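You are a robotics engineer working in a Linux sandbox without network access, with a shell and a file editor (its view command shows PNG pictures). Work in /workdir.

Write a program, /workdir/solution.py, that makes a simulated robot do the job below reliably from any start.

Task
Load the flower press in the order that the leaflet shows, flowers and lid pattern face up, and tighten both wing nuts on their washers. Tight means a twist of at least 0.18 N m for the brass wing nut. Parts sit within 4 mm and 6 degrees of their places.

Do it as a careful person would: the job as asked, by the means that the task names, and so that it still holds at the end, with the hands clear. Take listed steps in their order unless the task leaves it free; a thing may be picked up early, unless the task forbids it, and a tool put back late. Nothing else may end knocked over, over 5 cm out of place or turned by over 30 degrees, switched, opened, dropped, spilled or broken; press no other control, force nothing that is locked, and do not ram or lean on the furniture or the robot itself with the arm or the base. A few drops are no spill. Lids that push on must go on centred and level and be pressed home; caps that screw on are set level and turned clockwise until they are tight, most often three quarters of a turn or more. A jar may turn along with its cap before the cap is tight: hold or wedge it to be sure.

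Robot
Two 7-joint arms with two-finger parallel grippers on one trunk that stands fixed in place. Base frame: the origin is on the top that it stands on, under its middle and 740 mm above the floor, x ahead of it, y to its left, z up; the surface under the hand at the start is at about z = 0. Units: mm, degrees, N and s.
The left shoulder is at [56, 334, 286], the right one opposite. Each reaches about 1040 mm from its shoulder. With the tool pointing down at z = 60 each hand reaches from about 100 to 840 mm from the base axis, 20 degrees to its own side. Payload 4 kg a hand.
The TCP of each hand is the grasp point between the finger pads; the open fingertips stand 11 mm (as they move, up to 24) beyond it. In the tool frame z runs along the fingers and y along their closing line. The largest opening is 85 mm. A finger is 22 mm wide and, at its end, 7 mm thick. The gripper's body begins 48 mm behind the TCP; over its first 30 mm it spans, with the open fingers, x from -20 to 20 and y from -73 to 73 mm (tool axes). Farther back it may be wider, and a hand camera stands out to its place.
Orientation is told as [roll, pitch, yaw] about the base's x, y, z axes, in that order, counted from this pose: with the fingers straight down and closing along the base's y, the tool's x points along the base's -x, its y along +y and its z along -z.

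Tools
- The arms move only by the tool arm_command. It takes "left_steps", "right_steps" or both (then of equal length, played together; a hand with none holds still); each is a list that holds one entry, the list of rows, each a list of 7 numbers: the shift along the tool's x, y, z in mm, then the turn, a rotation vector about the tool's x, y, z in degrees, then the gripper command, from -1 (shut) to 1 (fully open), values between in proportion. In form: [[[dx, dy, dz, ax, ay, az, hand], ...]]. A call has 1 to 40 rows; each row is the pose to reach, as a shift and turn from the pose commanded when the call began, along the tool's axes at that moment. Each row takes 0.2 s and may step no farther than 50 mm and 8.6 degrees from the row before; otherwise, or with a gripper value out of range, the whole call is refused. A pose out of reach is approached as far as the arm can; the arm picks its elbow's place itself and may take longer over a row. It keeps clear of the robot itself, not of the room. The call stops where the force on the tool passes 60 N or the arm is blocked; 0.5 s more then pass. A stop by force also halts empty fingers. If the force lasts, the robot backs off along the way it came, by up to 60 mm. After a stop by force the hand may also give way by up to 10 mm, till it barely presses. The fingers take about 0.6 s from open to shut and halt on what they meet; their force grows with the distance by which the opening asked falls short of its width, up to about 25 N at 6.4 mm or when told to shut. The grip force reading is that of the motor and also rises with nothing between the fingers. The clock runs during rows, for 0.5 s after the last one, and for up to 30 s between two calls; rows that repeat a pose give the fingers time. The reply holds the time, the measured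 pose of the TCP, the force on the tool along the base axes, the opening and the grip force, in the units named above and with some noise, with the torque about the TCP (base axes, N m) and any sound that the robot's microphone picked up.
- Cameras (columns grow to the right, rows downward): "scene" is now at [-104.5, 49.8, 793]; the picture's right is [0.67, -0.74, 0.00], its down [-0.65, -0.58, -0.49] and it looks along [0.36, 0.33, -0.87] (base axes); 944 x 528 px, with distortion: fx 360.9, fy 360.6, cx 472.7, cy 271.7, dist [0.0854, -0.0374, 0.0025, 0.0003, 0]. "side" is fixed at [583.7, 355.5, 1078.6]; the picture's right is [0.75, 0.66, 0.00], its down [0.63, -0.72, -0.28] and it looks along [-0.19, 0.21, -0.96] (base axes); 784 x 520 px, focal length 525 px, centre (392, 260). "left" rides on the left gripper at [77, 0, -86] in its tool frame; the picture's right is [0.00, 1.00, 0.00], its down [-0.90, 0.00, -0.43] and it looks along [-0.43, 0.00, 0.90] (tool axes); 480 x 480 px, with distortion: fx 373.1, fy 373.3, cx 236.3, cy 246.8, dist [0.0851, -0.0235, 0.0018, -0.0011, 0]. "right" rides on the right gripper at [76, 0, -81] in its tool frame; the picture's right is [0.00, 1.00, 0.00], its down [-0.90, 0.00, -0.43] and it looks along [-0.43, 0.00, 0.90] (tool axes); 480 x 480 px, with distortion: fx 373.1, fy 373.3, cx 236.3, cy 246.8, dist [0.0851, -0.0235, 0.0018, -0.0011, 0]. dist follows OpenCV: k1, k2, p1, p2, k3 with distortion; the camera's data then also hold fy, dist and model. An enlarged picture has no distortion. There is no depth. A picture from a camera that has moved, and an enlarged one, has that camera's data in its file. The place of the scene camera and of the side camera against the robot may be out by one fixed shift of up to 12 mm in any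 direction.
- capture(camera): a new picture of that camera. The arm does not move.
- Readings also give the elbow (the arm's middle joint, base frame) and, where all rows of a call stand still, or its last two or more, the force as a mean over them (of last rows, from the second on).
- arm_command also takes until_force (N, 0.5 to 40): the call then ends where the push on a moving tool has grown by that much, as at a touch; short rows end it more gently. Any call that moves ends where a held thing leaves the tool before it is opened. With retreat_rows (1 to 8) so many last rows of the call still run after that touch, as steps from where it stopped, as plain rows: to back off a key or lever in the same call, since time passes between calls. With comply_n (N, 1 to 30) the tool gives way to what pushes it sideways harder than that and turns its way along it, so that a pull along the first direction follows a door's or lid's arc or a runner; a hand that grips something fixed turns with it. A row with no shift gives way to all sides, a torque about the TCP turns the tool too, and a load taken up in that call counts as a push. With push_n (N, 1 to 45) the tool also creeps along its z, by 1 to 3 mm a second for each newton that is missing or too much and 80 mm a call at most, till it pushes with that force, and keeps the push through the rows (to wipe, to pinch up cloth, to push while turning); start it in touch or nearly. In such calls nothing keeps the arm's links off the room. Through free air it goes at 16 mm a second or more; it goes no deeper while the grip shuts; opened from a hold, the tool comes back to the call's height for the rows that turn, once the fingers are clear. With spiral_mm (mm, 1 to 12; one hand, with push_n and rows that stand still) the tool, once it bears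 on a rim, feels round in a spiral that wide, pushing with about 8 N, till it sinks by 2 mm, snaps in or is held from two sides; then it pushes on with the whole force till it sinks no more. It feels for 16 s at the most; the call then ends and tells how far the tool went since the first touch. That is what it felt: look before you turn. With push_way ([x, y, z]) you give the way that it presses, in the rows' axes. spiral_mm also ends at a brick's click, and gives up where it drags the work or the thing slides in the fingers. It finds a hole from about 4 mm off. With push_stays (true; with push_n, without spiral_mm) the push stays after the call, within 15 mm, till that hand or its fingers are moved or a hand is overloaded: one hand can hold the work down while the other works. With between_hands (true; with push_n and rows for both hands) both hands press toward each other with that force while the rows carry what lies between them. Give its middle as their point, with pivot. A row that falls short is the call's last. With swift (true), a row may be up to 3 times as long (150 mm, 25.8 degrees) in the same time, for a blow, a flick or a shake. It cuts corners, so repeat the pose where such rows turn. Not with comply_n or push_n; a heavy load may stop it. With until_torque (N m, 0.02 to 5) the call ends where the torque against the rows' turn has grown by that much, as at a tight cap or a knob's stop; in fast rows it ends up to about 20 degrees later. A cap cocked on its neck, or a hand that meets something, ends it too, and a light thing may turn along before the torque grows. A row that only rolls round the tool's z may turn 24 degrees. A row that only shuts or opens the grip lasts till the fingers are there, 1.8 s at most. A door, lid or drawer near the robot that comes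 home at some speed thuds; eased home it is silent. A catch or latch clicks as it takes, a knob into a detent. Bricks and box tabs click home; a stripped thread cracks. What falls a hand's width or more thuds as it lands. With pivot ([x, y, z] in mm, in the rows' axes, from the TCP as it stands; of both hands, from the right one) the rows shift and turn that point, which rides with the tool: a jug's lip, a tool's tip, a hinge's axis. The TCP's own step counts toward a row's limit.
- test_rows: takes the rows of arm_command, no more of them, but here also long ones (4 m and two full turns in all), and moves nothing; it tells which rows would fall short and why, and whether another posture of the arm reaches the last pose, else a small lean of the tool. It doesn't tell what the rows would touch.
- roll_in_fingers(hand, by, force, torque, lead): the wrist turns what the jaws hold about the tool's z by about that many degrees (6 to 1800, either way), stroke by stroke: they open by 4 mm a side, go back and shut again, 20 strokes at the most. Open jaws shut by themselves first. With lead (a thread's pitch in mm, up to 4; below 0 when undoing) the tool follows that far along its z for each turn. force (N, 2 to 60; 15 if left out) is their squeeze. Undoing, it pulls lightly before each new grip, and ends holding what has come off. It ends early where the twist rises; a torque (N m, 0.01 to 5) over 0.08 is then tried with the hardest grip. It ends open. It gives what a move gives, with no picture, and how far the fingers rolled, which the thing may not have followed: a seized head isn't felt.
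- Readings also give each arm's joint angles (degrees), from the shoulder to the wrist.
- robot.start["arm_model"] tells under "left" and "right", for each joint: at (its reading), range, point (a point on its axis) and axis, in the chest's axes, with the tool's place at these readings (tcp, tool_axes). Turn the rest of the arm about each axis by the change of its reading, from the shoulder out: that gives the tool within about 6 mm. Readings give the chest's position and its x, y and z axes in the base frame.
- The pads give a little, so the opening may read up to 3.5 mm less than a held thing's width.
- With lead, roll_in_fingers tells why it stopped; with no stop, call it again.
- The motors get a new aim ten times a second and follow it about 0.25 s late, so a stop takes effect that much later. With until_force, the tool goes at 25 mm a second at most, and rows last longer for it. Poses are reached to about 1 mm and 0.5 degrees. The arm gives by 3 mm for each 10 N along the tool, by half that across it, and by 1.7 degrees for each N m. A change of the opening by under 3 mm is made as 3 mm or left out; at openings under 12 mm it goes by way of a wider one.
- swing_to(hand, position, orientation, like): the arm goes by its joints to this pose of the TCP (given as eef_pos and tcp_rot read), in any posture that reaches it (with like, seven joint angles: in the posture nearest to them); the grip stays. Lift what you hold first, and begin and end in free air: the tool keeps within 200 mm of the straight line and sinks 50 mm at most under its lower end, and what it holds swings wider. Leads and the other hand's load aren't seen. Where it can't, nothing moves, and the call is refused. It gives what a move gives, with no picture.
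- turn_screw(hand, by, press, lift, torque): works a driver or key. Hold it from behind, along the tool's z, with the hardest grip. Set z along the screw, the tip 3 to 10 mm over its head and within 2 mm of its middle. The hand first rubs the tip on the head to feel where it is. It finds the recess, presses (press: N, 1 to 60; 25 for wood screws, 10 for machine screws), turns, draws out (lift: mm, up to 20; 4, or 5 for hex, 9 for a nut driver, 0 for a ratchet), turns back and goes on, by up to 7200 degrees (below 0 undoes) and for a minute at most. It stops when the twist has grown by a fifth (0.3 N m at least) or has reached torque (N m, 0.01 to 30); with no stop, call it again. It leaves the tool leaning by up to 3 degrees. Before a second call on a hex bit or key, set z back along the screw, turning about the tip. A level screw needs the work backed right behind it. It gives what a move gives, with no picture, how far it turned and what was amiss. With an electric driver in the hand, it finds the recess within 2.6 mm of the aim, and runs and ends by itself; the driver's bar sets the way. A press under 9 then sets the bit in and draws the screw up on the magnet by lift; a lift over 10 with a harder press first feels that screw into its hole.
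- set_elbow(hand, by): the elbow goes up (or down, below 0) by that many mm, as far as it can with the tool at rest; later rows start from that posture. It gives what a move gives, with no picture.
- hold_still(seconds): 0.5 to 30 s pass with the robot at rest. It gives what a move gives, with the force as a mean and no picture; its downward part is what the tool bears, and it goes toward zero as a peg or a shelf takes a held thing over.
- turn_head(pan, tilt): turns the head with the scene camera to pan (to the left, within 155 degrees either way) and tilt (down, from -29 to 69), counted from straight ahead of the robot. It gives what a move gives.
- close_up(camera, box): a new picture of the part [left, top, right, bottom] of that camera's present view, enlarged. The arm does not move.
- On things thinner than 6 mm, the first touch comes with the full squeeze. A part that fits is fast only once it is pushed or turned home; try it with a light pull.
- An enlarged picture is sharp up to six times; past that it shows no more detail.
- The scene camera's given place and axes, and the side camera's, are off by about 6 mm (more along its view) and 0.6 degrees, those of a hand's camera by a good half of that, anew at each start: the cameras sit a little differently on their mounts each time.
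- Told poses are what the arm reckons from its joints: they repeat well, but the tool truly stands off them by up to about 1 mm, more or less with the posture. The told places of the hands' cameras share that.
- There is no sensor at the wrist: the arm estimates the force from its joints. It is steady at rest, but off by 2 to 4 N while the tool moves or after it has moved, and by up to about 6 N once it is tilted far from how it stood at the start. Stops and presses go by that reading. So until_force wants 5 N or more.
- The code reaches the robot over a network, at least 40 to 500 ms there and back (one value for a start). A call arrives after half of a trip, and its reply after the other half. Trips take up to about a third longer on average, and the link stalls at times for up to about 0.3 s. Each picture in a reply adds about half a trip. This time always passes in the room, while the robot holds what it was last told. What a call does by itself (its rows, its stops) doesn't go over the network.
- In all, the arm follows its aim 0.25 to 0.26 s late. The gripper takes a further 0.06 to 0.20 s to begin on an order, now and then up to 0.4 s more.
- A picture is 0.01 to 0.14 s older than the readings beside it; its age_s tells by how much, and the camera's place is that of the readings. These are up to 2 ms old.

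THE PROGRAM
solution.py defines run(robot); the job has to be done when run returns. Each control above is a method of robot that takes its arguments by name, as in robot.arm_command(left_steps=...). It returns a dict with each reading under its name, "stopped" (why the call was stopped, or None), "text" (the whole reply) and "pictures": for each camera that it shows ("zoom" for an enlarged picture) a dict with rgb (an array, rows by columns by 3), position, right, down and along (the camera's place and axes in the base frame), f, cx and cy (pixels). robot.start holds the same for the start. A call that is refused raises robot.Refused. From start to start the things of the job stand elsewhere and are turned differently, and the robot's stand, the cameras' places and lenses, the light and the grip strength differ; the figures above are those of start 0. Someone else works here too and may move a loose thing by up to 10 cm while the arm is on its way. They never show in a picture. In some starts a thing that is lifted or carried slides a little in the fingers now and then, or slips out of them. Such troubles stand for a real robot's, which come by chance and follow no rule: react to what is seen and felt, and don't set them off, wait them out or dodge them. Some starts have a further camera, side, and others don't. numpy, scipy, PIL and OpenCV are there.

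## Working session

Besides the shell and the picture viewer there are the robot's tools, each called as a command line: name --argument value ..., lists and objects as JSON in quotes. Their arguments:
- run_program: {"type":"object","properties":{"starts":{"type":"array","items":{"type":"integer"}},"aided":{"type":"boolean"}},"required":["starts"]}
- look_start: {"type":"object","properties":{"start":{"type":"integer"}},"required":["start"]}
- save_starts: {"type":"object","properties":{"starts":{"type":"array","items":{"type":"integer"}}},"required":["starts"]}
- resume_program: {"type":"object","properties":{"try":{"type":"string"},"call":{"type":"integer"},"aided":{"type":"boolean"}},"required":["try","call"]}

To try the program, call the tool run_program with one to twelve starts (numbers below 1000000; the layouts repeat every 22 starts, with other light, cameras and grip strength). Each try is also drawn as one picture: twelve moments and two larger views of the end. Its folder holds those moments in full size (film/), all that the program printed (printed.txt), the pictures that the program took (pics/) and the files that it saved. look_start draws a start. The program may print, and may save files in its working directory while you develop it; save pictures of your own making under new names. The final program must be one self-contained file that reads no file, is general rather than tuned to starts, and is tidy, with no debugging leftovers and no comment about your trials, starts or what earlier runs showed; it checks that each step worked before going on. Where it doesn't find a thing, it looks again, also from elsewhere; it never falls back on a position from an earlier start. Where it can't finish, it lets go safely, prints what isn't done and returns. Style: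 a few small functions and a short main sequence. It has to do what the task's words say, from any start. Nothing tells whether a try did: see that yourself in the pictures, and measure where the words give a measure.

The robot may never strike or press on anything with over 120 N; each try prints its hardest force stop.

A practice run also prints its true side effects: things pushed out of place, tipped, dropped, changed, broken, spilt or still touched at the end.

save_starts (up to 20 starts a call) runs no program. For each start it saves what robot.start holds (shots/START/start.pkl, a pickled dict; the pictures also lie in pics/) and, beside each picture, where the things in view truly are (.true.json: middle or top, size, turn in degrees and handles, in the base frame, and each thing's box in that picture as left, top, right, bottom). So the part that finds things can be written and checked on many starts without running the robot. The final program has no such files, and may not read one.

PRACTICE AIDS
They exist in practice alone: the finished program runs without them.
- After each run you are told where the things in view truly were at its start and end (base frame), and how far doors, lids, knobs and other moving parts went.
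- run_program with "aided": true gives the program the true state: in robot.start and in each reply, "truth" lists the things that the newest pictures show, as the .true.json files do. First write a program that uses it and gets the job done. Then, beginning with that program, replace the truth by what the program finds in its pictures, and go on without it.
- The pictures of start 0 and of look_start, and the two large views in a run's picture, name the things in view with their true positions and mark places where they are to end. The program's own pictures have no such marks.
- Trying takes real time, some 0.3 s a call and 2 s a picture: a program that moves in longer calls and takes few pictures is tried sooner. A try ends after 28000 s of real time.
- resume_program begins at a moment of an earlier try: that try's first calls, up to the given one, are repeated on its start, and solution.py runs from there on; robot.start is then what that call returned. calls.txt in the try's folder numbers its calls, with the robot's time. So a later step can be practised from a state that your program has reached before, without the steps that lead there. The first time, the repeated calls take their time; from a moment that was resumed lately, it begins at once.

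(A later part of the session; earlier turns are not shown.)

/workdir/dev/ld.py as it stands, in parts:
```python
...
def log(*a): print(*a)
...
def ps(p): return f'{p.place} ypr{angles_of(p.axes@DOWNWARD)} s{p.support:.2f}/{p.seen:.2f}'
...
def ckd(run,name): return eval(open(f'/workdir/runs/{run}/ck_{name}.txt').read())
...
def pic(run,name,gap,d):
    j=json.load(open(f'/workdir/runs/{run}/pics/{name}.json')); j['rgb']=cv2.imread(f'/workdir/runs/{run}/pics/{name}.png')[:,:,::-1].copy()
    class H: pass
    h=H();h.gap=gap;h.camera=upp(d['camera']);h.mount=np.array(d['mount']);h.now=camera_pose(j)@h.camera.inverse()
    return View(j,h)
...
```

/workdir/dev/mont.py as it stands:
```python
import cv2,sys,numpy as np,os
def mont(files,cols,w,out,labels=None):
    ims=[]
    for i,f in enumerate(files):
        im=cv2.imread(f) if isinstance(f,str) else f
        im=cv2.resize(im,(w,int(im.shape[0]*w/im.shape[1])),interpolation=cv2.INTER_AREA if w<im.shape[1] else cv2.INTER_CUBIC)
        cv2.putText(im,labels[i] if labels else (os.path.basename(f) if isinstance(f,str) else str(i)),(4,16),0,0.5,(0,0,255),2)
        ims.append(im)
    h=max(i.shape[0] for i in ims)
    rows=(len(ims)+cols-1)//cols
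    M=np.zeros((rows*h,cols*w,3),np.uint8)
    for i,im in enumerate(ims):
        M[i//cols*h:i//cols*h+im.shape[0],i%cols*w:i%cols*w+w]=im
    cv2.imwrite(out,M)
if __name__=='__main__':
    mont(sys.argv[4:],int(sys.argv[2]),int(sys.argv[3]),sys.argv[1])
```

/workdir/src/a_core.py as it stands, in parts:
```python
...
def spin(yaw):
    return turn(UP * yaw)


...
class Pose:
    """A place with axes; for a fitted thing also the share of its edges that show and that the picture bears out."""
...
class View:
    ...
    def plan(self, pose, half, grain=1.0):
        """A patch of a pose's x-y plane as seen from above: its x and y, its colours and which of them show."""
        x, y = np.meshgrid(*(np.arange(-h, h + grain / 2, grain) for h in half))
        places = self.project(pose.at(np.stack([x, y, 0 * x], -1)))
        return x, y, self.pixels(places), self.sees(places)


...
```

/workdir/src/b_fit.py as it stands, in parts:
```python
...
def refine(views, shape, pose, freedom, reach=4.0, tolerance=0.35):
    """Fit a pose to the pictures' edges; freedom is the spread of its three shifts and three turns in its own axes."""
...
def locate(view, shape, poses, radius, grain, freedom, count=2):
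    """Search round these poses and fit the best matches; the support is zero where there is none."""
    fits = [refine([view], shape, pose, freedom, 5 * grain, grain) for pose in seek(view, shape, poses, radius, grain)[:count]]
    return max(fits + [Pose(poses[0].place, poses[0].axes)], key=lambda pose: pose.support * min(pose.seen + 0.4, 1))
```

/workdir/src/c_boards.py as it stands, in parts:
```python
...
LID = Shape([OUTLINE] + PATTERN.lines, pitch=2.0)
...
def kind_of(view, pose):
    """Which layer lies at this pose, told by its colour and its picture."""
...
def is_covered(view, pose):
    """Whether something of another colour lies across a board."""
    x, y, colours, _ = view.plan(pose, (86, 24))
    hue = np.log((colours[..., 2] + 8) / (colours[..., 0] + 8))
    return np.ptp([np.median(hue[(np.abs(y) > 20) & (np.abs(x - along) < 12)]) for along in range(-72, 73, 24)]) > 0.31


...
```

View /workdir/view/a.png

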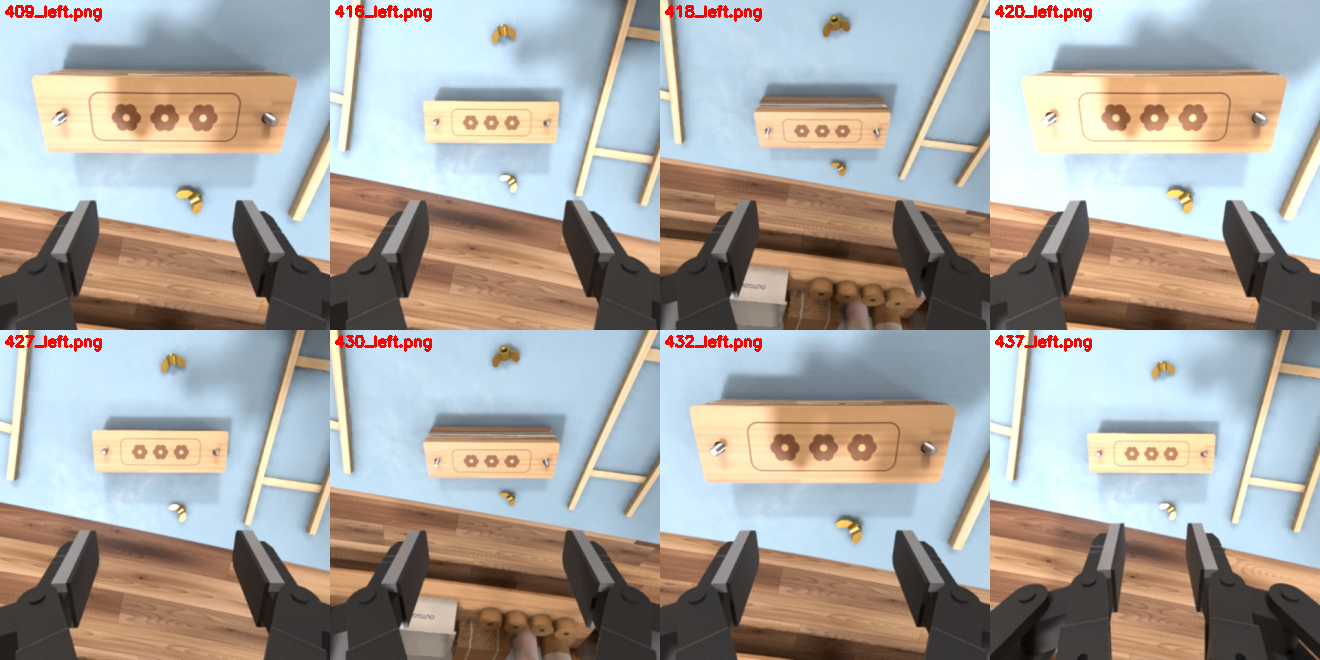

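```bash
cd /workdir && ls runs/044_start34/ | head -20; cat > /tmp/cov.py <<'EOF'
exec(open('/workdir/dev/ld.py').read())
d=ckd('044_start34',[f[3:-4] for f in os.listdir('/workdir/runs/044_start34') if f.startswith('ck_')][0]); d['mount']=[0]*6
for n in ('409','420','432'):
    v=pic('046_start50',n+'_left',68,d)
    p=locate(v,LID,[Pose([397,590,52.6],spin(y)) for y in range(0,20,2)],30,1.0,(5,5,8,2,2,2))
    p=refine([v],LID,p,(2,2,4,2,2,2),2,0.5)
    x,y,c,_=v.plan(p,(86,24)); hue=np.log((c[...,2]+8)/(c[...,0]+8))
    sel=[(np.abs(y)>20)&(np.abs(x-a)<12) for a in range(-72,73,24)]
    h=np.array([np.median(hue[s]) for s in sel])
    print(n,ps(p),kind_of(v,p),is_covered(v,p),h,'ptp %.3f'%np.ptp(h)); print('   ',[np.median(c[s],0).astype(int).tolist() for s in sel])
EOF
python /tmp/cov.py; grep -n "is_covered" -B3 -A6 src/e_layers.py
```

```text
calls.txt
ck_left0.txt
ck_left1.txt
ck_left10.txt
ck_left11.txt
ck_left12.txt
ck_left13.txt
ck_left14.txt
ck_left2.txt
ck_left3.txt
ck_left4.txt
ck_left5.txt
ck_left6.txt
ck_left7.txt
ck_left8.txt
ck_left9.txt
ck_rundown-1.txt
ck_rundown1.txt
film
film.png
409 [396.33 589.9   49.79] ypr[12.58 -0.45  1.87] s0.84/1.00 lid True [-0.57 -0.6  -0.57 -0.48 -0.39 -0.25 -0.25] ptp 0.345
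    [[212, 162, 116], [213, 161, 113], [231, 176, 127], [238, 197, 147], [253, 217, 170], [254, 244, 196], [254, 247, 196]]
420 [396.27 589.87  49.76] ypr[12.72 -0.04  2.86] s0.78/1.00 lid True [-0.56 -0.58 -0.52 -0.42 -0.29 -0.15 -0.15] ptp 0.436
    [[240, 183, 132], [240, 183, 130], [247, 199, 145], [252, 220, 165], [254, 239, 188], [254, 254, 218], [254, 254, 218]]
432 [396.41 589.99  49.56] ypr[12.55 -0.33  1.97] s0.80/1.00 lid False [-0.57 -0.58 -0.56 -0.5  -0.42 -0.3  -0.3 ] ptp 0.282
    [[204, 155, 111], [206, 156, 111], [222, 169, 123], [233, 189, 140], [250, 207, 161], [254, 232, 186], [254, 234, 186]]
199-        take_layer(bench, kind, fallen)
200-        thread_layer(bench, thickness)
201-    view, top = bench.find_press(), bench.press + UP * (bench.top + thickness)
202:    log('ON?', kind, kind_of(view, top), is_covered(view, top))
203:    expect(kind_of(view, top) == kind and not is_covered(view, top), 'the layer does not lie on the stack')
204-    bench.top += thickness
```

```bash
cd /workdir && python dev/faces.py 046 82:568,-561,78; cat runs/046_start82/printed.txt
```

```text
82 32
Trying again: the part has slipped out of the fingers.
Trying again: the layer caught on a bolt.
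Trying again: the arm does not get there.
Trying again: the arm does not get there.
A wing nut is tight at 0.42 N m.
Trying again: the part has slipped out of the fingers.
A wing nut is tight at 0.40 N m.
The press is loaded and both wing nuts are tight.
```

View /workdir/view/a.png

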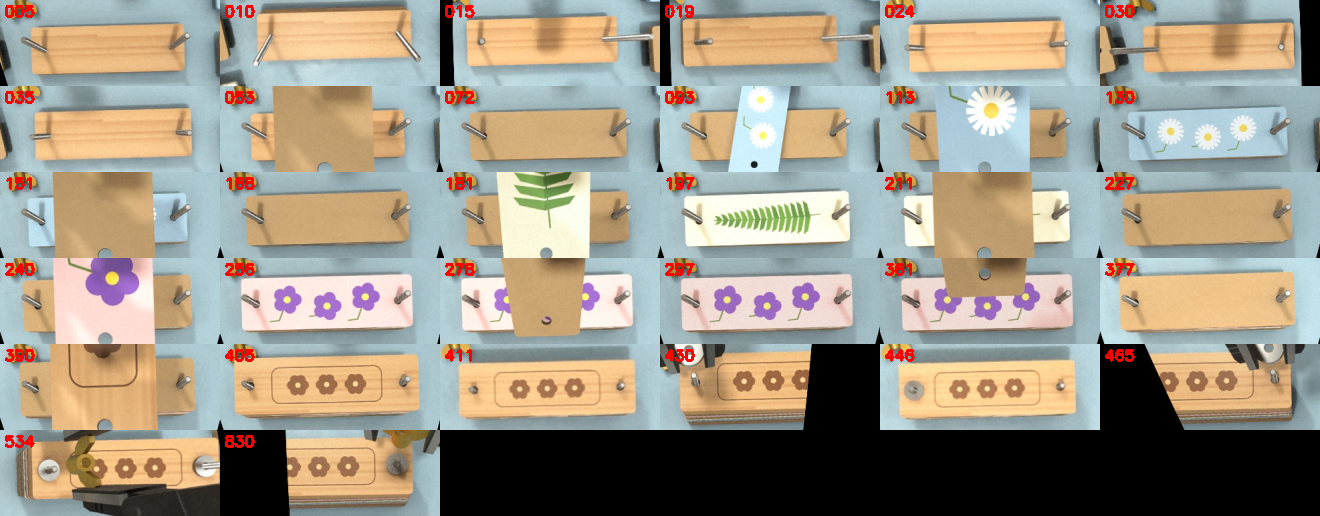

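```bash
cd /workdir/runs/046_start82/pics; python /workdir/dev/mont.py /workdir/view/a.png 6 230 $(ls | grep 'right.png' | awk -F_ '$1>=258 && $1<=376')
```

```text
(no output)
```

View /workdir/view/a.png

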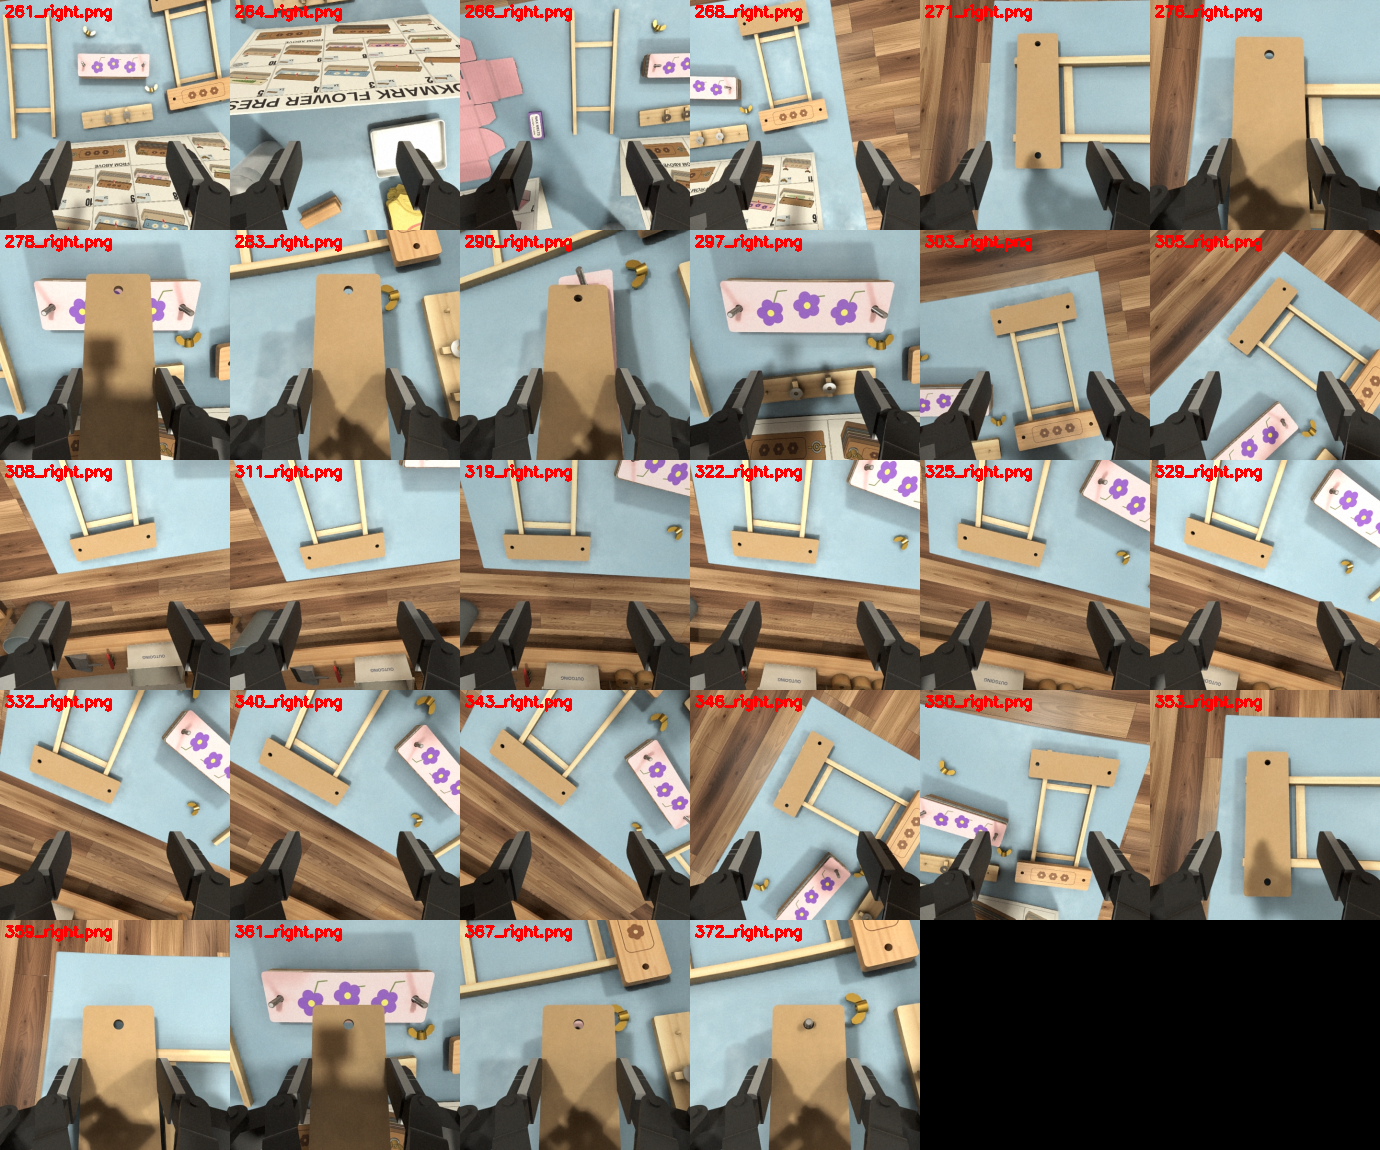

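```bash
cd /workdir && fs=""; for s in 44 45 46 47 48 49 50 52 54 55 82; do f=$(ls runs/046_start$s/pics/*.png | grep -v zoom | sort -V | tail -1); cp $f /tmp/end_$s.png; fs="$fs /tmp/end_$s.png"; done; cp runs/046_start44/pics/787_zoom.png /tmp/zoom44.png; python dev/mont.py view/a.png 4 340 $fs /tmp/zoom44.png
```

```text
(no output)
```

View /workdir/view/a.png

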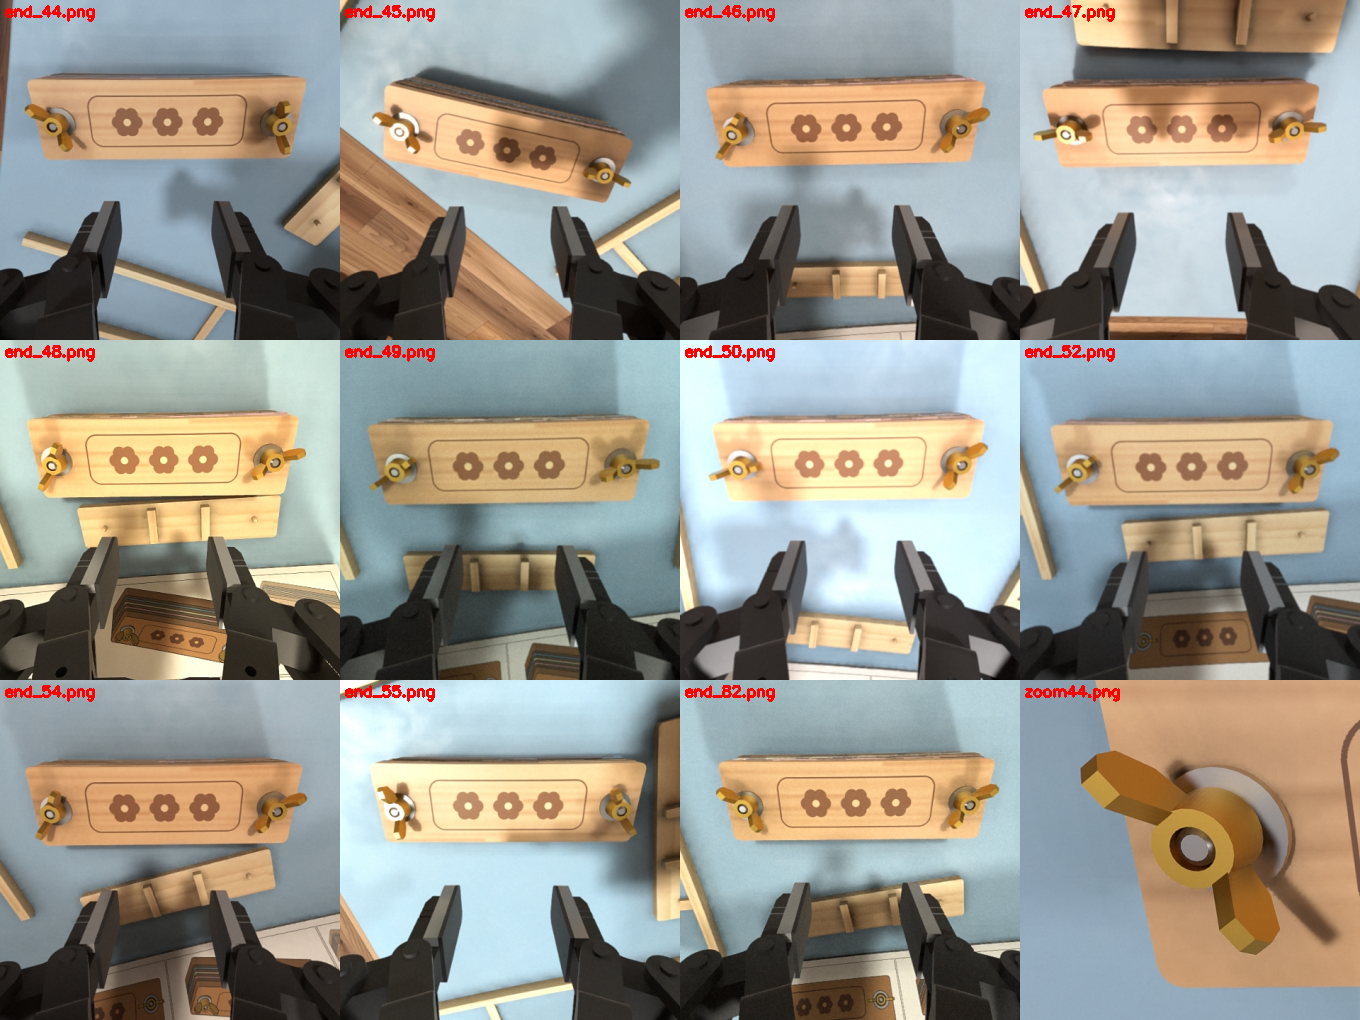

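```bash
cd /workdir && fs=""; for s in 44 45 46 47 48 49 50 52 54 55 82; do f=$(ls runs/046_start$s/pics/*zoom.png | sort -V | tail -1); python - <<EOF
import cv2
im=cv2.imread('$f'); h=im.shape[0]; cv2.imwrite('/tmp/z_$s.png',im[h//4:3*h//4,h//4:3*h//4])
EOF
fs="$fs /tmp/z_$s.png"; done; python dev/mont.py view/a.png 4 340 $fs
cat > /tmp/seq.py <<'EOF'
import sys
for s in sys.argv[1:]:
    calls=[l.split() for l in open(f'/workdir/runs/046_start{s}/calls.txt') if l[0].isdigit()]
    t=''.join({'arm_command':'a','capture':'C','close_up':'z','set_elbow':'e','swing_to':'s'}[c[3]] for c in calls)
    print(s,t[-215:])
EOF
python /tmp/seq.py 44 45 46 47 48 49 50 52 54 55 82; sed -n '/^def firm_stroke/,$p' src/h_nuts.py
```

```text
44 aCaaCaaCaaCaaCaaCaaaaCaaaaaaaaCaaCaaaaaaeCzaCzaCzaaaCzaaaaaCaaaaaCzaaCzaaaaaCaaaaaCzaeCzaaaaCzaaaaaCzaaCzaaaaCzaCzzaaaaCzaaCzaCzaaeCzaaaaaaaCaaaaaCaaaaaCaaaaaCaaaaaCaaaaaCaaaaaCaaaaaCaaaaaCaaaaaCaCaaaaaaaaCaaaaaeCza
45 aaaCzaCzaCzaaeaCzaaaaaCaaaaaCzaeCzaaaaCzaaaaaCzaaCzaaaaCzaCzzaaaaCzaaCzaCzaaeCzaaaaaaaCaaaaaCaaaaaCaaaaaCaaaaaCaaaaaCaaaaaCaaaaaCaaaaaCaaaaaCaaaaaCaCaaaaaaaaCaaCaaCaaCaaCaaCaaCaaCaaCaaaaCaaaaaaaaCaaCaaCaaCaaaaaaeCza
46 aCaaCaaaaaeCzaCzaCzaaaCzaaaaaCaaaaaCzaeCzaaaaCzaaaaaCzaaCzaaaaCzaCzzaaaaCzaaCzaCzaaeCzaaaaaaaCaaaaaCaaaaaCaaaaaCaaaaaCaaaaaCaaaaaCaaaaaCaaaaaCaaaaaCaaaaaCaCaaaaaaaaCaaCaaCaaCaaCaaCaaCaaCaaCaaaaCaaaaaaaaCaaCaaaaaeCza
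47 aaaaaCaaaaaCzaaCzaaaaaCaaaaaCzaeCzaaaaCzaeaaaaCzaaCzaaaaCzaCzzaaaaCzaaCzaCzaaCzaaaaaaaCaaaaaCaaaaaCaaaaaCaaaaaCaaaaaCaaaaaCaaaaaCaaaaaCaaaaaCaaaaaCaCaaaaaaaaCaaCaaCaaCaaCaaCaaCaaCaaCaaaaCaaaaaaaaCaaCaaCaaCaaaaaaeCza
48 zaaaaaaCaCzaCzzzzaCzaaaCzaaaaaCaaaaaCzaCzaaaaCzaeaaaaCzaaCzaaaaCzaCzzaaaaCzaaCzaCzaaCzaaaaaaaCaaaaaCaaaaaCaaaaaCaaaaaCaaaaaCaaaaaCaaaaaCaaaaaCaaaaaCaaaaaCaCaaaaaaaaCaaCaaCaaCaaCaaCaaCaaCaaCaaaaCaaaaaaaaCaaCaaaaaeCza
49 zaeCzaaaaCzaeaaaaCzaaCzaaaaCzaCzzaaaaCzaaCzaCzaaCzaaaaaaaCaaaaaCaaaaaCaaaaaCaaaaaCaaaaaCaaaaaCaaaaaCaaaaaCaaaaaCaCaaaaaaaaCaaCaaCaaCaaCaaCaaCaaCaaCaaaaCaaaaaaaaCaaCaaCaaCaaCaaCaaCaaCaaCaaaaCaaaaaaaaCaaCaaCaaaaaaeCza
50 aaaCzaaCzaaaaaCaaaaaCzaaCzaaaaaCaaaaaCzaeCzaaaaCzaeaaaaCzaaCzaaaaCzaCzzaaaaCzaaCzaCzaaCzaaaaaaaCaaaaaCaaaaaCaaaaaCaaaaaCaaaaaCaaaaaCaaaaaCaaaaaCaaaaaCaaaaaCaCaaaaaaaaCaaCaaCaaCaaCaaCaaCaaCaaCaaaaCaaaaaaaaCaaaaaaeCza
52 CaaaaaaeCzaCzaCzaaeaCzaaaaaCaaaaaCzaeCzaaaaCzaeaaaaCzaaCzaaaaCzaCzzaaaaCzaaCzaCzaaCzaaaaaaaCaaaaaCaaaaaCaaaaaCaaaaaCaaaaaCaaaaaCaaaaaCaaaaaCaaaaaCaaaaaCaCaaaaaaaaCaaCaaCaaCaaCaaCaaCaaCaaCaaaaCaaaaaaaaCaaCaaCaaaaaCza
54 aCaaCaaaaaeCzaCzaCzaaaCzaaaaaCaaaaaCzaCzaaaaCzaaaaaCzaaCzaaaaCzaCzzaaaaCzaaCzaCzaaeCzaaaaaaaCaaaaaCaaaaaCaaaaaCaaaaaCaaaaaCaaaaaCaaaaaCaaaaaCaaaaaCaaaaaCaCaaaaaaaaCaaCaaCaaCaaCaaCaaCaaCaaCaaaaCaaaaaaaaCaaCaaaaaaeCza
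55 aCzaaCzaCzaaeCzaaaaaaaCaaaaaCaaaaaCaaaaaCaaaaaCaaaaaCaaaaaCaaaaaCaaaaaCaCaaaaaaaaCaaCaaCaaCaaCaaCaaCaaCaaCaaaaCaaaaaaaaCaaCaaCaaCaaCaaCaaCaaCaaCaaaaCaaaaaaaaCaaCaaCaaCaaCaaCaaCaaCaaCaaaaCaaaaaaaaCaaCaaCaaCaaaaaaeCza
82 CzaCzaaaCzaaaaaCaaaaaCzaaCzaaaaCzaCzzaaaaCzaaCzaCzaaCzaaaaaaaCaaaaaCaaaaaCaaaaaCaaaaaCaaaaaCaaaaaCaaaaaCaaaaaCaaaaaCaCaaaaaaaaCaaCaaCaaCaaCaaCaaCaaCaaCaaaaCaaaaaaaaCaaCaaCaaCaaCaaCaaCaaCaaCaaaaCaaaaaaaaCaaCaaaaaeCza
def firm_stroke(bench, end, nut, twists):
    """Up to half a turn in small steps, noting the twist; tell whether the nut is tight.

    The hand bears down hard and leans towards the far end of the press, so that the table's friction holds it."""
    hand, give, lean = bench.hand, np.zeros(3), bench.press.axes[:, 1] * -3 * end
    yaw = follow_press(bench, end, nut)
    shut_on_wings(hand)
    try:
        for turned in [0] * 5 + list(range(10, 181, 10)):
            give += (hand.force - UP * PUSH) / [3, 3, 4] * (0.3 if turned else 1)
            expect(not hand.move(on_wings(nut, turned, 0, lean) + give, step=4), 'the hand was stopped on the nut')
            twists += [hand.torque[2]] if turned else []
            log('  firm', turned, hand.force, hand.torque[2], give, hand.gap, round(wrap(angles_of(hand.now.axes)[0] - nut.yaw + turned), 1))
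            if net_twist(twists) > TIGHT:
                return True
            if turned and turned % 20 == 0 and abs(wrap(follow_press(bench, end, nut) - yaw)) > 6:
                expect(net_twist(twists) > LEAST_TIGHT, 'the press turns along before the nut is tight')
                return True
        return False
    finally:
        hand.move(on_wings(nut, turned - 10, 0, lean) + give)
        let_go_of_wings(hand, nut, turned - 10)


def tighten_nut(bench, end, twists):
    """Run a nut down its bolt and tighten it on its washer."""
    hand, nut = bench.hand, reach_over(bench, end)
    seat = bench.press.place[2] + bench.top + WASHER_THICKNESS
    while min(nut.place[2], BOLT_TOP - LEAD_IN) > seat + 1.7 * PITCH:
        free_stroke(hand, nut)
        follow_press(bench, end, nut)
        nut = swing_back(hand, nut)
    ck(bench, f'rundown{end}')
    for _ in range(7):
        if firm_stroke(bench, end, nut, twists):
            nut = nut_on(bench, end)
            expect(nut and nut.place[2] < seat + 2, 'the nut does not sit down on its washer')
            bench.posts[end] = SPAN / 2 + 2, seat + 20
            return print(f'A wing nut is tight at {net_twist(twists):.2f} N m.')
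        nut = swing_back(hand, nut)
    raise Trouble('the nut does not get tight')
```

View /workdir/view/a.png

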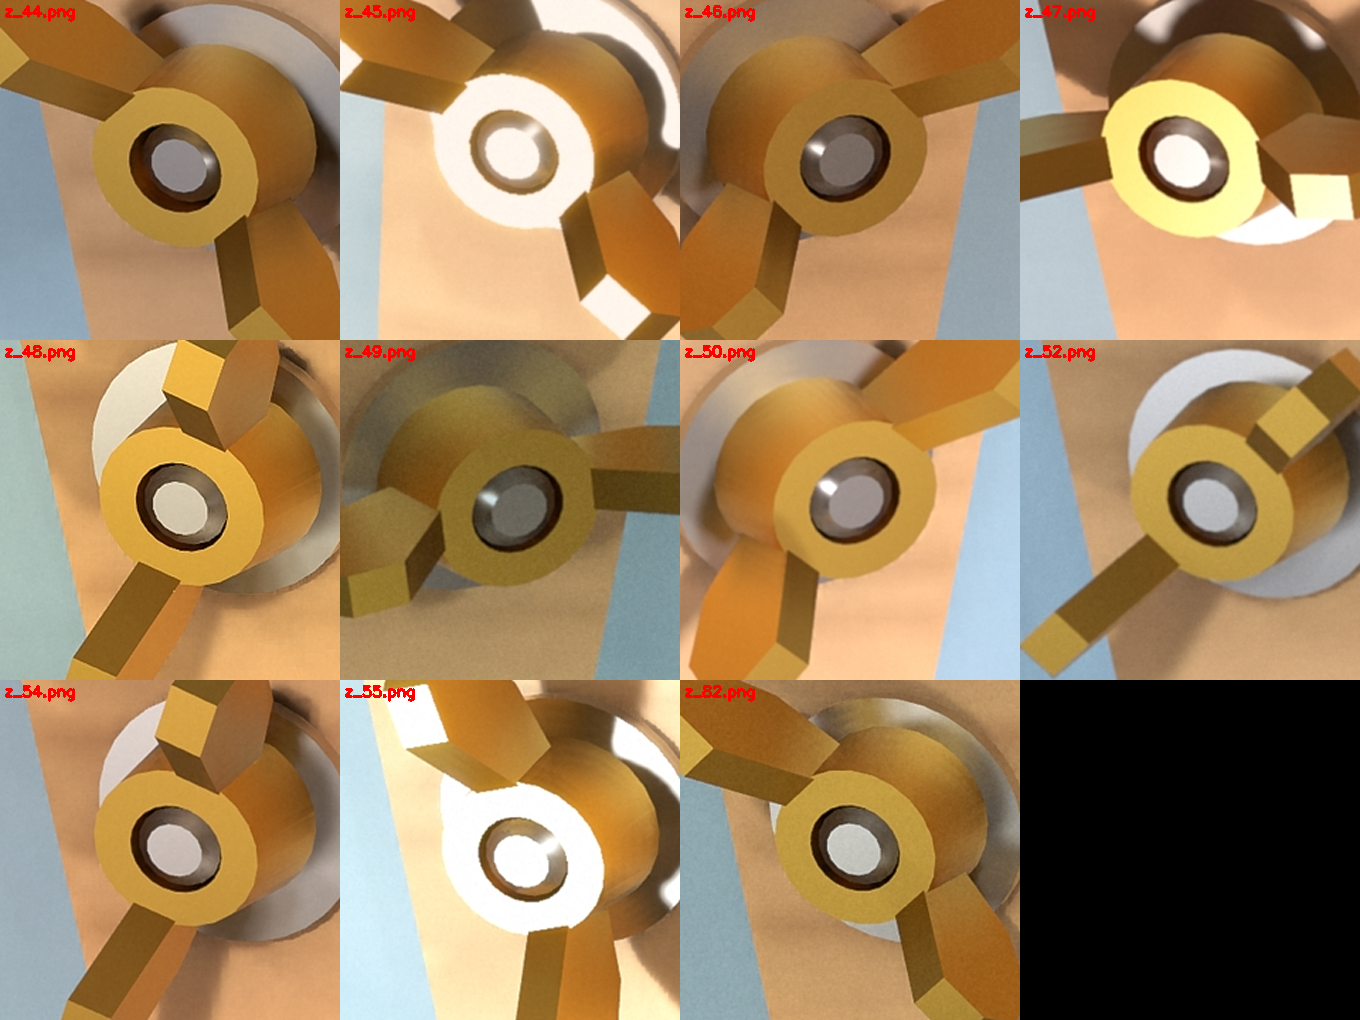

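```bash
cd /workdir
cat dev/mk.py; ls dev; cat runs/044_start34/ck_rundown1.txt | cut -c1-1500; grep -h "firm" runs/044_start34/log.txt | head -60 | cut -c1-150
```

```text
import sys,glob
src=''.join(open(f).read() for f in sorted(glob.glob('/workdir/src/*.py')))+open('/workdir/dev/dbg.py').read()
if len(sys.argv)>2:
    txt=open(f'/workdir/runs/{sys.argv[2]}/ck_{sys.argv[3]}.txt').read()
    src+='STATE='+txt+'\n'
    import numpy as np
    t=eval(txt)['time']
    calls=[l.split() for l in open(f'/workdir/runs/{sys.argv[2]}/calls.txt') if l[0].isdigit()]
    c=[l for l in calls if l[3]=='hold_still' and abs(float(l[1])-t)<0.6]
    print('resume at',c)
if sys.argv[1]!='-': src+=open(f'/workdir/dev/{sys.argv[1]}.py').read()
open('/workdir/solution.py','w').write(src)
c.sh
dbg.py
e1.py
e2.py
e3.py
e4.py
e5.py
e7a.py
ed.py
faces.py
final.py
firm.py
inj.py
kinds.pkl
lay.sh
ld.py
leaf.py
lg.sh
lib0.py
m1.py
main1.py
mk.py
mont.py
mounts.pkl
p8a.py
p8b.py
p8c.py
p8d.py
p8e.py
p8f.py
p8g.py
pics.py
rows.pkl
slips.py
summ.py
summ2.py
summ3.py
t1.py
t2.py
t3.py
t30.py
t31.py
t4.py
t40.py
t41.py
t42.py
t43.py
t44.py
t45.py
t46.py
t47.py
t48.py
t5.py
t50.py
t51.py
t52.py
t53.py
t54.py
t55.py
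t56.py
t57.py
t58.py
t6.py
t60.py
t61.py
t62.py
t63.py
t64.py
t65.py
t66.py
t67.py
t68.py
t69.py
t7.py
t8.py
t9.py
washers.pkl
x1.py
x10.py
x11.py
x12.py
x2.py
x3.py
x4.py
x5.py
x6.py
x7.py
x8.py
x9.py
{'side': 'left', 'shoulder': [60.2, 335.5, 285.8], 'mount': [2.6718714290669627, 0.5768947155795363, -1.548815266419914, 0.1116677728522801, 0.5259643779910101, -0.012896283340670408], 'camera': [[77.10000000000002, 0.4000000000000341, -86.70000000000005], [[0.0004905581635286545, -0.9031689164744232, -0.4292850657396604], [0.9999997154140343, 0.00019700322687383684, 0.0007282592801741428], [-0.0005731706017878813, -0.4292853008246904, 0.9031687560867661]]], 'aim': [[413.92265739006643, 681.6500032346754, 92.56536776193319], [[-0.08227283816157682, 0.9966098434697699, 0.0], [0.9966098434697699, 0.08227283816157682, 0.0], [0.0, 0.0, -1.0]]], 'aim_gap': 45.0, 'time': 1077.9, 'bench': {'press': ('P', [[417.043583558316, 609.5798170097909, 0.41040111348219455], [[-0.031083689545073137, -0.9995167853739458, 0.0], [0.9995167853739455, -0.031083689545073304, 0.0], [0.0, 0.0, 0.999999999999999]]]), 'top': ('V', 52.599999999999994), 'deck': ('P', [[429.0978474628982, 394.0973753360211, 8.0], [[0.9990650503859191, -0.04323222290584959, 0.0], [0.04323222290584959, 0.9990650503859191, 0.0], [0.0, 0.0, 1.0]]]), 'posts': ('V', {-1: (19.0, np.float64(75.01040111348236)), 1: (9, 67.0)}), 'held': ('V', None), 'load': ('A', [[6.95, 0.0, 0.0], [6.844413883434846, 1.2068548347851658, 0.0], [6.530863714462064, 2.3770399961133974, 0.0], [6.01887655630185, 3.4749999999999996, 0.0], [5.324008879676898, 4.467373887321448, 0.0], [4.467373887321449, 5.324008879676898, 0.0], [3.475000000000001, 6.018876
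  firm 0 [-4.5 -3.4 24.7] -0.04 [ 0.53 -0.1  -9.8 ] 3.1 0.1
  firm 0 [-3.7 -2.6 28.4] 0.0 [ -0.97  -1.23 -13.62] 3.1 0.2
  firm 0 [-3.3 -3.  34.1] 0.01 [ -2.2   -2.1  -16.52] 3.1 0.2
  firm 0 [-1.6 -1.5 35.9] 0.0 [ -3.3  -3.1 -18. ] 3.1 0.2
  firm 0 [-0.4 -0.7 37.8] 0.0 [ -3.83  -3.6  -19.02] 3.1 0.2
  firm 10 [-0.2 -1.5 38.1] 0.07 [ -3.87  -3.67 -19.19] 3.1 0.4
  firm 20 [-0.1  0.6 37.8] 0.03 [ -3.89  -3.82 -19.33] 3.1 0.3
  firm 30 [ 0.4 -0.5 37.2] 0.04 [ -3.9   -3.76 -19.5 ] 3.1 0.3
  firm 40 [ 0.  -1.1 37.7] 0.1 [ -3.86  -3.81 -19.71] 3.1 0.3
  firm 50 [-0.3 -1.1 36.3] 0.07 [ -3.86  -3.92 -19.88] 3.1 0.2
  firm 60 [ 0.2 -1.4 38.1] 0.06 [ -3.89  -4.03 -20.16] 3.1 0.4
  firm 70 [-1.8  0.9 38.2] 0.01 [ -3.87  -4.17 -20.3 ] 3.1 0.1
  firm 80 [-1.2 -1.3 38.1] -0.03 [ -4.05  -4.08 -20.43] 3.1 0.2
  firm 90 [-2.1 -0.6 38.2] 0.08 [ -4.17  -4.21 -20.58] 3.1 0.2
  firm 100 [-1.3 -2.7 38.8] 0.09 [ -4.38  -4.27 -20.71] 3.1 0.3
  firm 110 [-0.3 -1.1 37.6] 0.0 [ -4.51  -4.54 -20.8 ] 3.1 0.4
  firm 120 [-0.1 -0.5 36.9] 0.1 [ -4.54  -4.65 -20.98] 3.1 0.4
  firm 130 [-0.7 -0.2 37.1] 0.08 [ -4.55  -4.7  -21.21] 3.1 0.2
  firm 140 [ 0.2 -1.2 36.9] 0.06 [ -4.62  -4.72 -21.43] 3.1 0.1
  firm 150 [-1.8 -0.4 38.3] 0.1 [ -4.6   -4.84 -21.66] 3.1 0.4
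  firm 160 [-2.1  0.1 38. ] 0.05 [ -4.78  -4.88 -21.79] 3.1 0.5
  firm 170 [-1.6 -0.7 38.1] 0.05 [ -4.99  -4.87 -21.94] 3.1 0.4
  firm 180 [ 0.1  0.6 36.8] -0.04 [ -5.15  -4.94 -22.08] 3.1 0.2
  firm 0 [-3.4 -5.7 22.7] 0.06 [ 0.23 -0.13 -9.82] 3.1 0.1
  firm 0 [-2.3 -3.8 29.3] 0.07 [ -0.9   -2.03 -14.15] 3.1 0.1
  firm 0 [-1.  -1.  33.7] 0.04 [ -1.67  -3.3  -16.82] 3.1 0.1
  firm 0 [-1.6 -1.6 36.5] 0.06 [ -2.    -3.63 -18.4 ] 3.1 0.1
  firm 0 [-0.4 -0.9 38.3] 0.06 [ -2.53  -4.17 -19.27] 3.1 0.1
  firm 10 [-1.3 -1.7 38.4] 0.05 [ -2.57  -4.26 -19.4 ] 3.1 0.1
  firm 20 [-1.6 -0.7 37.6] 0.04 [ -2.7   -4.43 -19.52] 3.1 0.3
  firm 30 [-1.7 -0.6 38.2] 0.03 [ -2.86  -4.5  -19.7 ] 3.1 0.2
  firm 40 [-0.2  0.2 37.8] -0.02 [ -3.03  -4.56 -19.84] 3.1 0.3
  firm 50 [-1.  -1.1 39.8] 0.03 [ -3.05  -4.54 -20.  ] 3.1 0.1
  firm 60 [ 0.4 -0.9 38.1] -0.01 [ -3.15  -4.65 -20.02] 3.1 0.3
  firm 70 [ 0.6  0.1 38.5] 0.05 [ -3.11  -4.74 -20.16] 3.1 0.1
  firm 80 [-0.4  0.3 36.3] 0.09 [ -3.05  -4.73 -20.27] 3.1 0.3
  firm 90 [-2.6 -1.2 38.9] 0.05 [ -3.09  -4.7  -20.55] 3.1 0.5
  firm 100 [-1.5 -2.5 41.1] -0.02 [ -3.35  -4.82 -20.63] 3.1 0.3
  firm 110 [-2.4  0.1 37.9] -0.04 [ -3.5   -5.07 -20.55] 3.1 0.2
  firm 120 [-2.8  2.  39.4] -0.05 [ -3.74  -5.06 -20.71] 3.1 0.3
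  firm 130 [-1.   1.2 38.5] 0.07 [ -4.02  -4.86 -20.75] 3.1 0.4
  firm 140 [-1.1 -0.3 39.1] 0.0 [ -4.12  -4.74 -20.86] 3.1 0.6
  firm 150 [-1.  -0.2 39.1] -0.02 [ -4.23  -4.77 -20.93] 3.1 0.5
  firm 160 [-2.2  0.3 39. ] -0.01 [ -4.33  -4.79 -21.  ] 3.1 0.5
  firm 170 [-0.8  1.1 37.4] 0.09 [ -4.55  -4.76 -21.07] 3.1 0.4
  firm 180 [-1.1  1.5 36.9] 0.06 [ -4.63  -4.65 -21.27] 3.1 0.5
  firm 0 [-4.8 -4.3 21.9] -0.1 [  0.4    0.23 -10.03] 3.1 0.0
  firm 0 [-2.8 -3.3 30.1] -0.1 [ -1.2   -1.2  -14.55] 3.1 0.0
  firm 0 [-1.9 -2.4 32.3] -0.07 [ -2.13  -2.3  -17.02] 3.1 0.0
  firm 0 [-1.1 -2.4 37.6] -0.07 [ -2.77  -3.1  -18.95] 3.1 0.0
  firm 0 [-0.6 -0.3 37.3] -0.07 [ -3.13  -3.9  -19.55] 3.1 0.1
  firm 10 [ 0.3  0.1 38.2] 0.14 [ -3.19  -3.93 -19.75] 3.1 0.6
  firm 20 [-0.3 -1.1 38.1] 0.2 [ -3.16  -3.92 -19.89] 3.7 0.4
  firm 30 [-0.3 -1.4 37.9] 0.21 [ -3.19  -4.03 -20.03] 3.7 0.7
  firm 40 [-0.3 -0.4 38.1] 0.28 [ -3.22  -4.17 -20.19] 3.7 0.6
  firm 50 [ 0.3 -1.7 40.9] 0.33 [ -3.25  -4.21 -20.33] 3.7 0.8
  firm 60 [-1.4 -0.7 38.3] 0.5 [ -3.22  -4.38 -20.26] 3.7 1.0
  firm 70 [ 1.2 -3.6 39.1] 0.49 [ -3.36  -4.45 -20.39] 3.7 0.9
  firm 0 [-3.6 -5.1 19.9] 0.04 [ 0.07 -0.17 -9.97] 3.1 0.2
  firm 0 [-3.5 -4.2 28.2] 0.06 [ -1.13  -1.87 -15.  ] 3.1 0.3
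```

```bash
cd /workdir && cat > dev/tw.py <<'EOF'
"""twist readings of the firm strokes in dev logs"""
import sys,glob,re,numpy as np
for f in sorted(sum((glob.glob(f'/workdir/runs/{r}_start*/log.txt') for r in sys.argv[1:]),[])):
    cur=[];out=[]
    for l in open(f):
        m=re.search(r'firm (\d+) \[(.*?)\] (\S+) \[',l)
        if m: cur.append((int(m[1]),float(m[3])))
        elif 'DONE' in l and cur: out.append(cur);cur=[]
    if cur: out.append(cur)
    for c in out:
        s='';prev=999
        z=[t for a,t in c[:5]]
        run=[t for a,t in c if a]
        print(f.split('/')[-2],'zero',' '.join('%3d'%(100*t) for t in z),'| n=%d first3 %3d med %3d |'%(len(run),100*np.mean(run[:3]),100*np.median(run[:-7] or [0])),' '.join('%d'%(100*t) for t in run[-11:]))
EOF
python dev/tw.py 043 044
```

```text
043_start22 zero  22  24  23  25  23 | n=42 first3  22 med  18 | 18 18 19 11 8 24 24 43 44 55 62
043_start22 zero  14  13  10  10  11 | n=25 first3  26 med  19 | 20 15 16 18 24 27 42 32 39 56 56
043_start23 zero  12  13  12  13  11 | n=25 first3  -1 med   4 | -10 3 4 14 3 4 33 25 39 36 56
043_start23 zero   3   6   5   7   7 | n=44 first3  12 med   6 | 6 11 14 16 23 17 41 28 48 45 53
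043_start24 zero  21  28  26  25  27 | n=40 first3  10 med  11 | 12 17 28 17 16 21 12 37 44 55 56
043_start24 zero  14  16  15  15  16 | n=42 first3  11 med  14 | 8 11 11 25 21 17 31 31 46 45 61
043_start25 zero   3  16  17  16  15 | n=42 first3  17 med  10 | 7 10 10 20 24 24 25 36 41 45 59
043_start25 zero  19  18  19  17  17 | n=44 first3  13 med  13 | 6 16 13 21 33 36 45 45 44 54 74
043_start26 zero  -1  -1  -1  -1  -2 | n=43 first3   2 med   2 | 0 5 -1 4 15 24 25 30 36 30 52
043_start26 zero   1   1   2  -1   1 | n=43 first3  10 med   6 | 8 2 11 -9 22 21 18 38 36 48 48
043_start27 zero   8   2   1   5   4 | n=24 first3  12 med   8 | 0 13 13 5 33 31 35 17 37 60 61
043_start27 zero  21  13  12  12  13 | n=46 first3  17 med  12 | 23 53 14 35 27 41 40 51 31 56 68
043_start28 zero  15  13  13  14  13 | n=41 first3  19 med  17 | 17 18 19 17 10 27 34 41 40 48 61
043_start28 zero   1   4   5   5   4 | n=43 first3  18 med  11 | -1 18 8 22 32 31 28 30 57 46 50
043_start30 zero  -1 -10  -9  -7  -7 | n=42 first3   1 med   1 | -1 -4 5 21 6 12 18 20 28 50 42
043_start30 zero   0  -3  -3  -5   0 | n=43 first3   1 med   2 | 0 3 -4 12 18 16 34 17 35 34 50
043_start31 zero  -4  -9  -9  -8  -7 | n=44 first3   1 med   2 | 16 0 0 16 16 21 30 22 32 50 42
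043_start31 zero   1  -2  -3  -2  -1 | n=62 first3   2 med   0 | -10 0 -3 12 21 19 28 32 25 49 41
043_start32 zero  16   1   3   3   4 | n=45 first3   5 med  11 | 25 28 15 31 19 25 28 41 46 48 50
043_start32 zero  -1   3   2   2   2 | n=25 first3  12 med  11 | 0 12 18 10 19 33 24 26 50 43 56
043_start33 zero   8   3   4   7   8 | n=41 first3  13 med   3 | 8 -1 2 -2 6 -4 17 23 43 38 39
043_start33 zero  -6  -3 -10 -11 -11 | n=44 first3  -3 med  -3 | -2 9 4 10 25 26 28 30 20 38 31
044_start125 zero  14  16  23  24  24 | n=59 first3  27 med  19 | 17 14 27 32 15 28 23 32 40 48 67
044_start125 zero  21  23  22  23  23 | n=25 first3  13 med  13 | 6 7 14 6 28 31 38 35 49 55 49
044_start34 zero  -4   0   1   0   0 | n=43 first3   4 med   5 | -2 -1 9 6 14 20 21 28 33 50 49
044_start34 zero   4   6   7   5   5 | n=64 first3  14 med   6 | 5 24 28 23 28 26 41 35 36 49 56
044_start35 zero  -2  -4  -4  -4  -4 | n=43 first3  -1 med   1 | 1 -8 4 4 18 35 35 21 30 46 39
044_start35 zero  -4   1   0  -1   1 | n=45 first3  -3 med  -2 | 1 3 3 16 23 32 32 13 20 51 48
044_start36 zero  12  13  12  11  13 | n=23 first3  19 med  20 | 19 21 24 21 23 44 25 33 43 56 61
044_start36 zero  25  21  21  21  21 | n=26 first3  18 med  19 | 16 15 13 24 25 26 37 34 45 53 54
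044_start39 zero -10  -9 -11 -11 -10 | n=25 first3  -2 med   3 | -2 8 9 -1 16 27 31 23 41 37 38
044_start39 zero  -1  -2  -1  -1  -3 | n=23 first3  13 med   2 | 2 1 -2 3 11 10 16 23 31 41 47
044_start40 zero  -6  -5  -4  -3  -4 | n=41 first3 -15 med -12 | -3 -15 -30 -19 -1 -4 0 1 11 21 45
044_start40 zero -22 -14 -13 -12 -13 | n=41 first3 -23 med -17 | -11 -10 -23 1 -18 -6 -8 2 17 21 30
044_start41 zero   9  12  11  11   7 | n=44 first3   9 med  11 | 8 16 9 16 22 21 33 33 51 51 62
044_start41 zero   6  16  17  13  13 | n=25 first3   7 med   2 | 16 0 9 -2 18 20 31 18 36 44 51
044_start42 zero -26 -24 -24 -23 -23 | n=44 first3 -10 med -13 | -13 -14 -16 -12 -9 -2 10 8 8 34 40
044_start42 zero -30 -23 -24 -25 -25 | n=45 first3 -14 med -10 | -6 -8 -18 -17 -5 4 13 12 28 36 33
044_start43 zero  18  14  16  15  15 | n=43 first3   6 med   7 | 28 31 27 31 33 24 32 18 37 55 38
044_start43 zero   0   1   7   7   6 | n=25 first3   9 med   6 | 22 13 13 12 18 25 22 25 44 44 64
044_start51 zero  -2  -6  -5  -6  -6 | n=43 first3  -1 med  -1 | -17 2 -1 9 4 11 13 18 28 33 50
044_start51 zero  -7  -8  -8  -7  -6 | n=44 first3 -11 med -11 | -12 -2 -14 18 20 4 28 15 28 31 45
044_start53 zero   4   4   8  10  11 | n=43 first3   0 med  -1 | 1 -1 3 -2 18 15 22 24 34 30 48
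044_start53 zero  -6  -4  -5  -3  -2 | n=45 first3  -4 med  -3 | 2 -3 6 1 12 9 17 25 36 25 53
044_start60 zero  10   3   4   3   2 | n=45 first3  -6 med  -3 | -18 -2 7 17 30 14 17 37 17 40 52
044_start60 zero   8   5  -1   0   1 | n=43 first3  -9 med  -4 | -23 -9 -1 13 0 3 14 24 22 41 46
```

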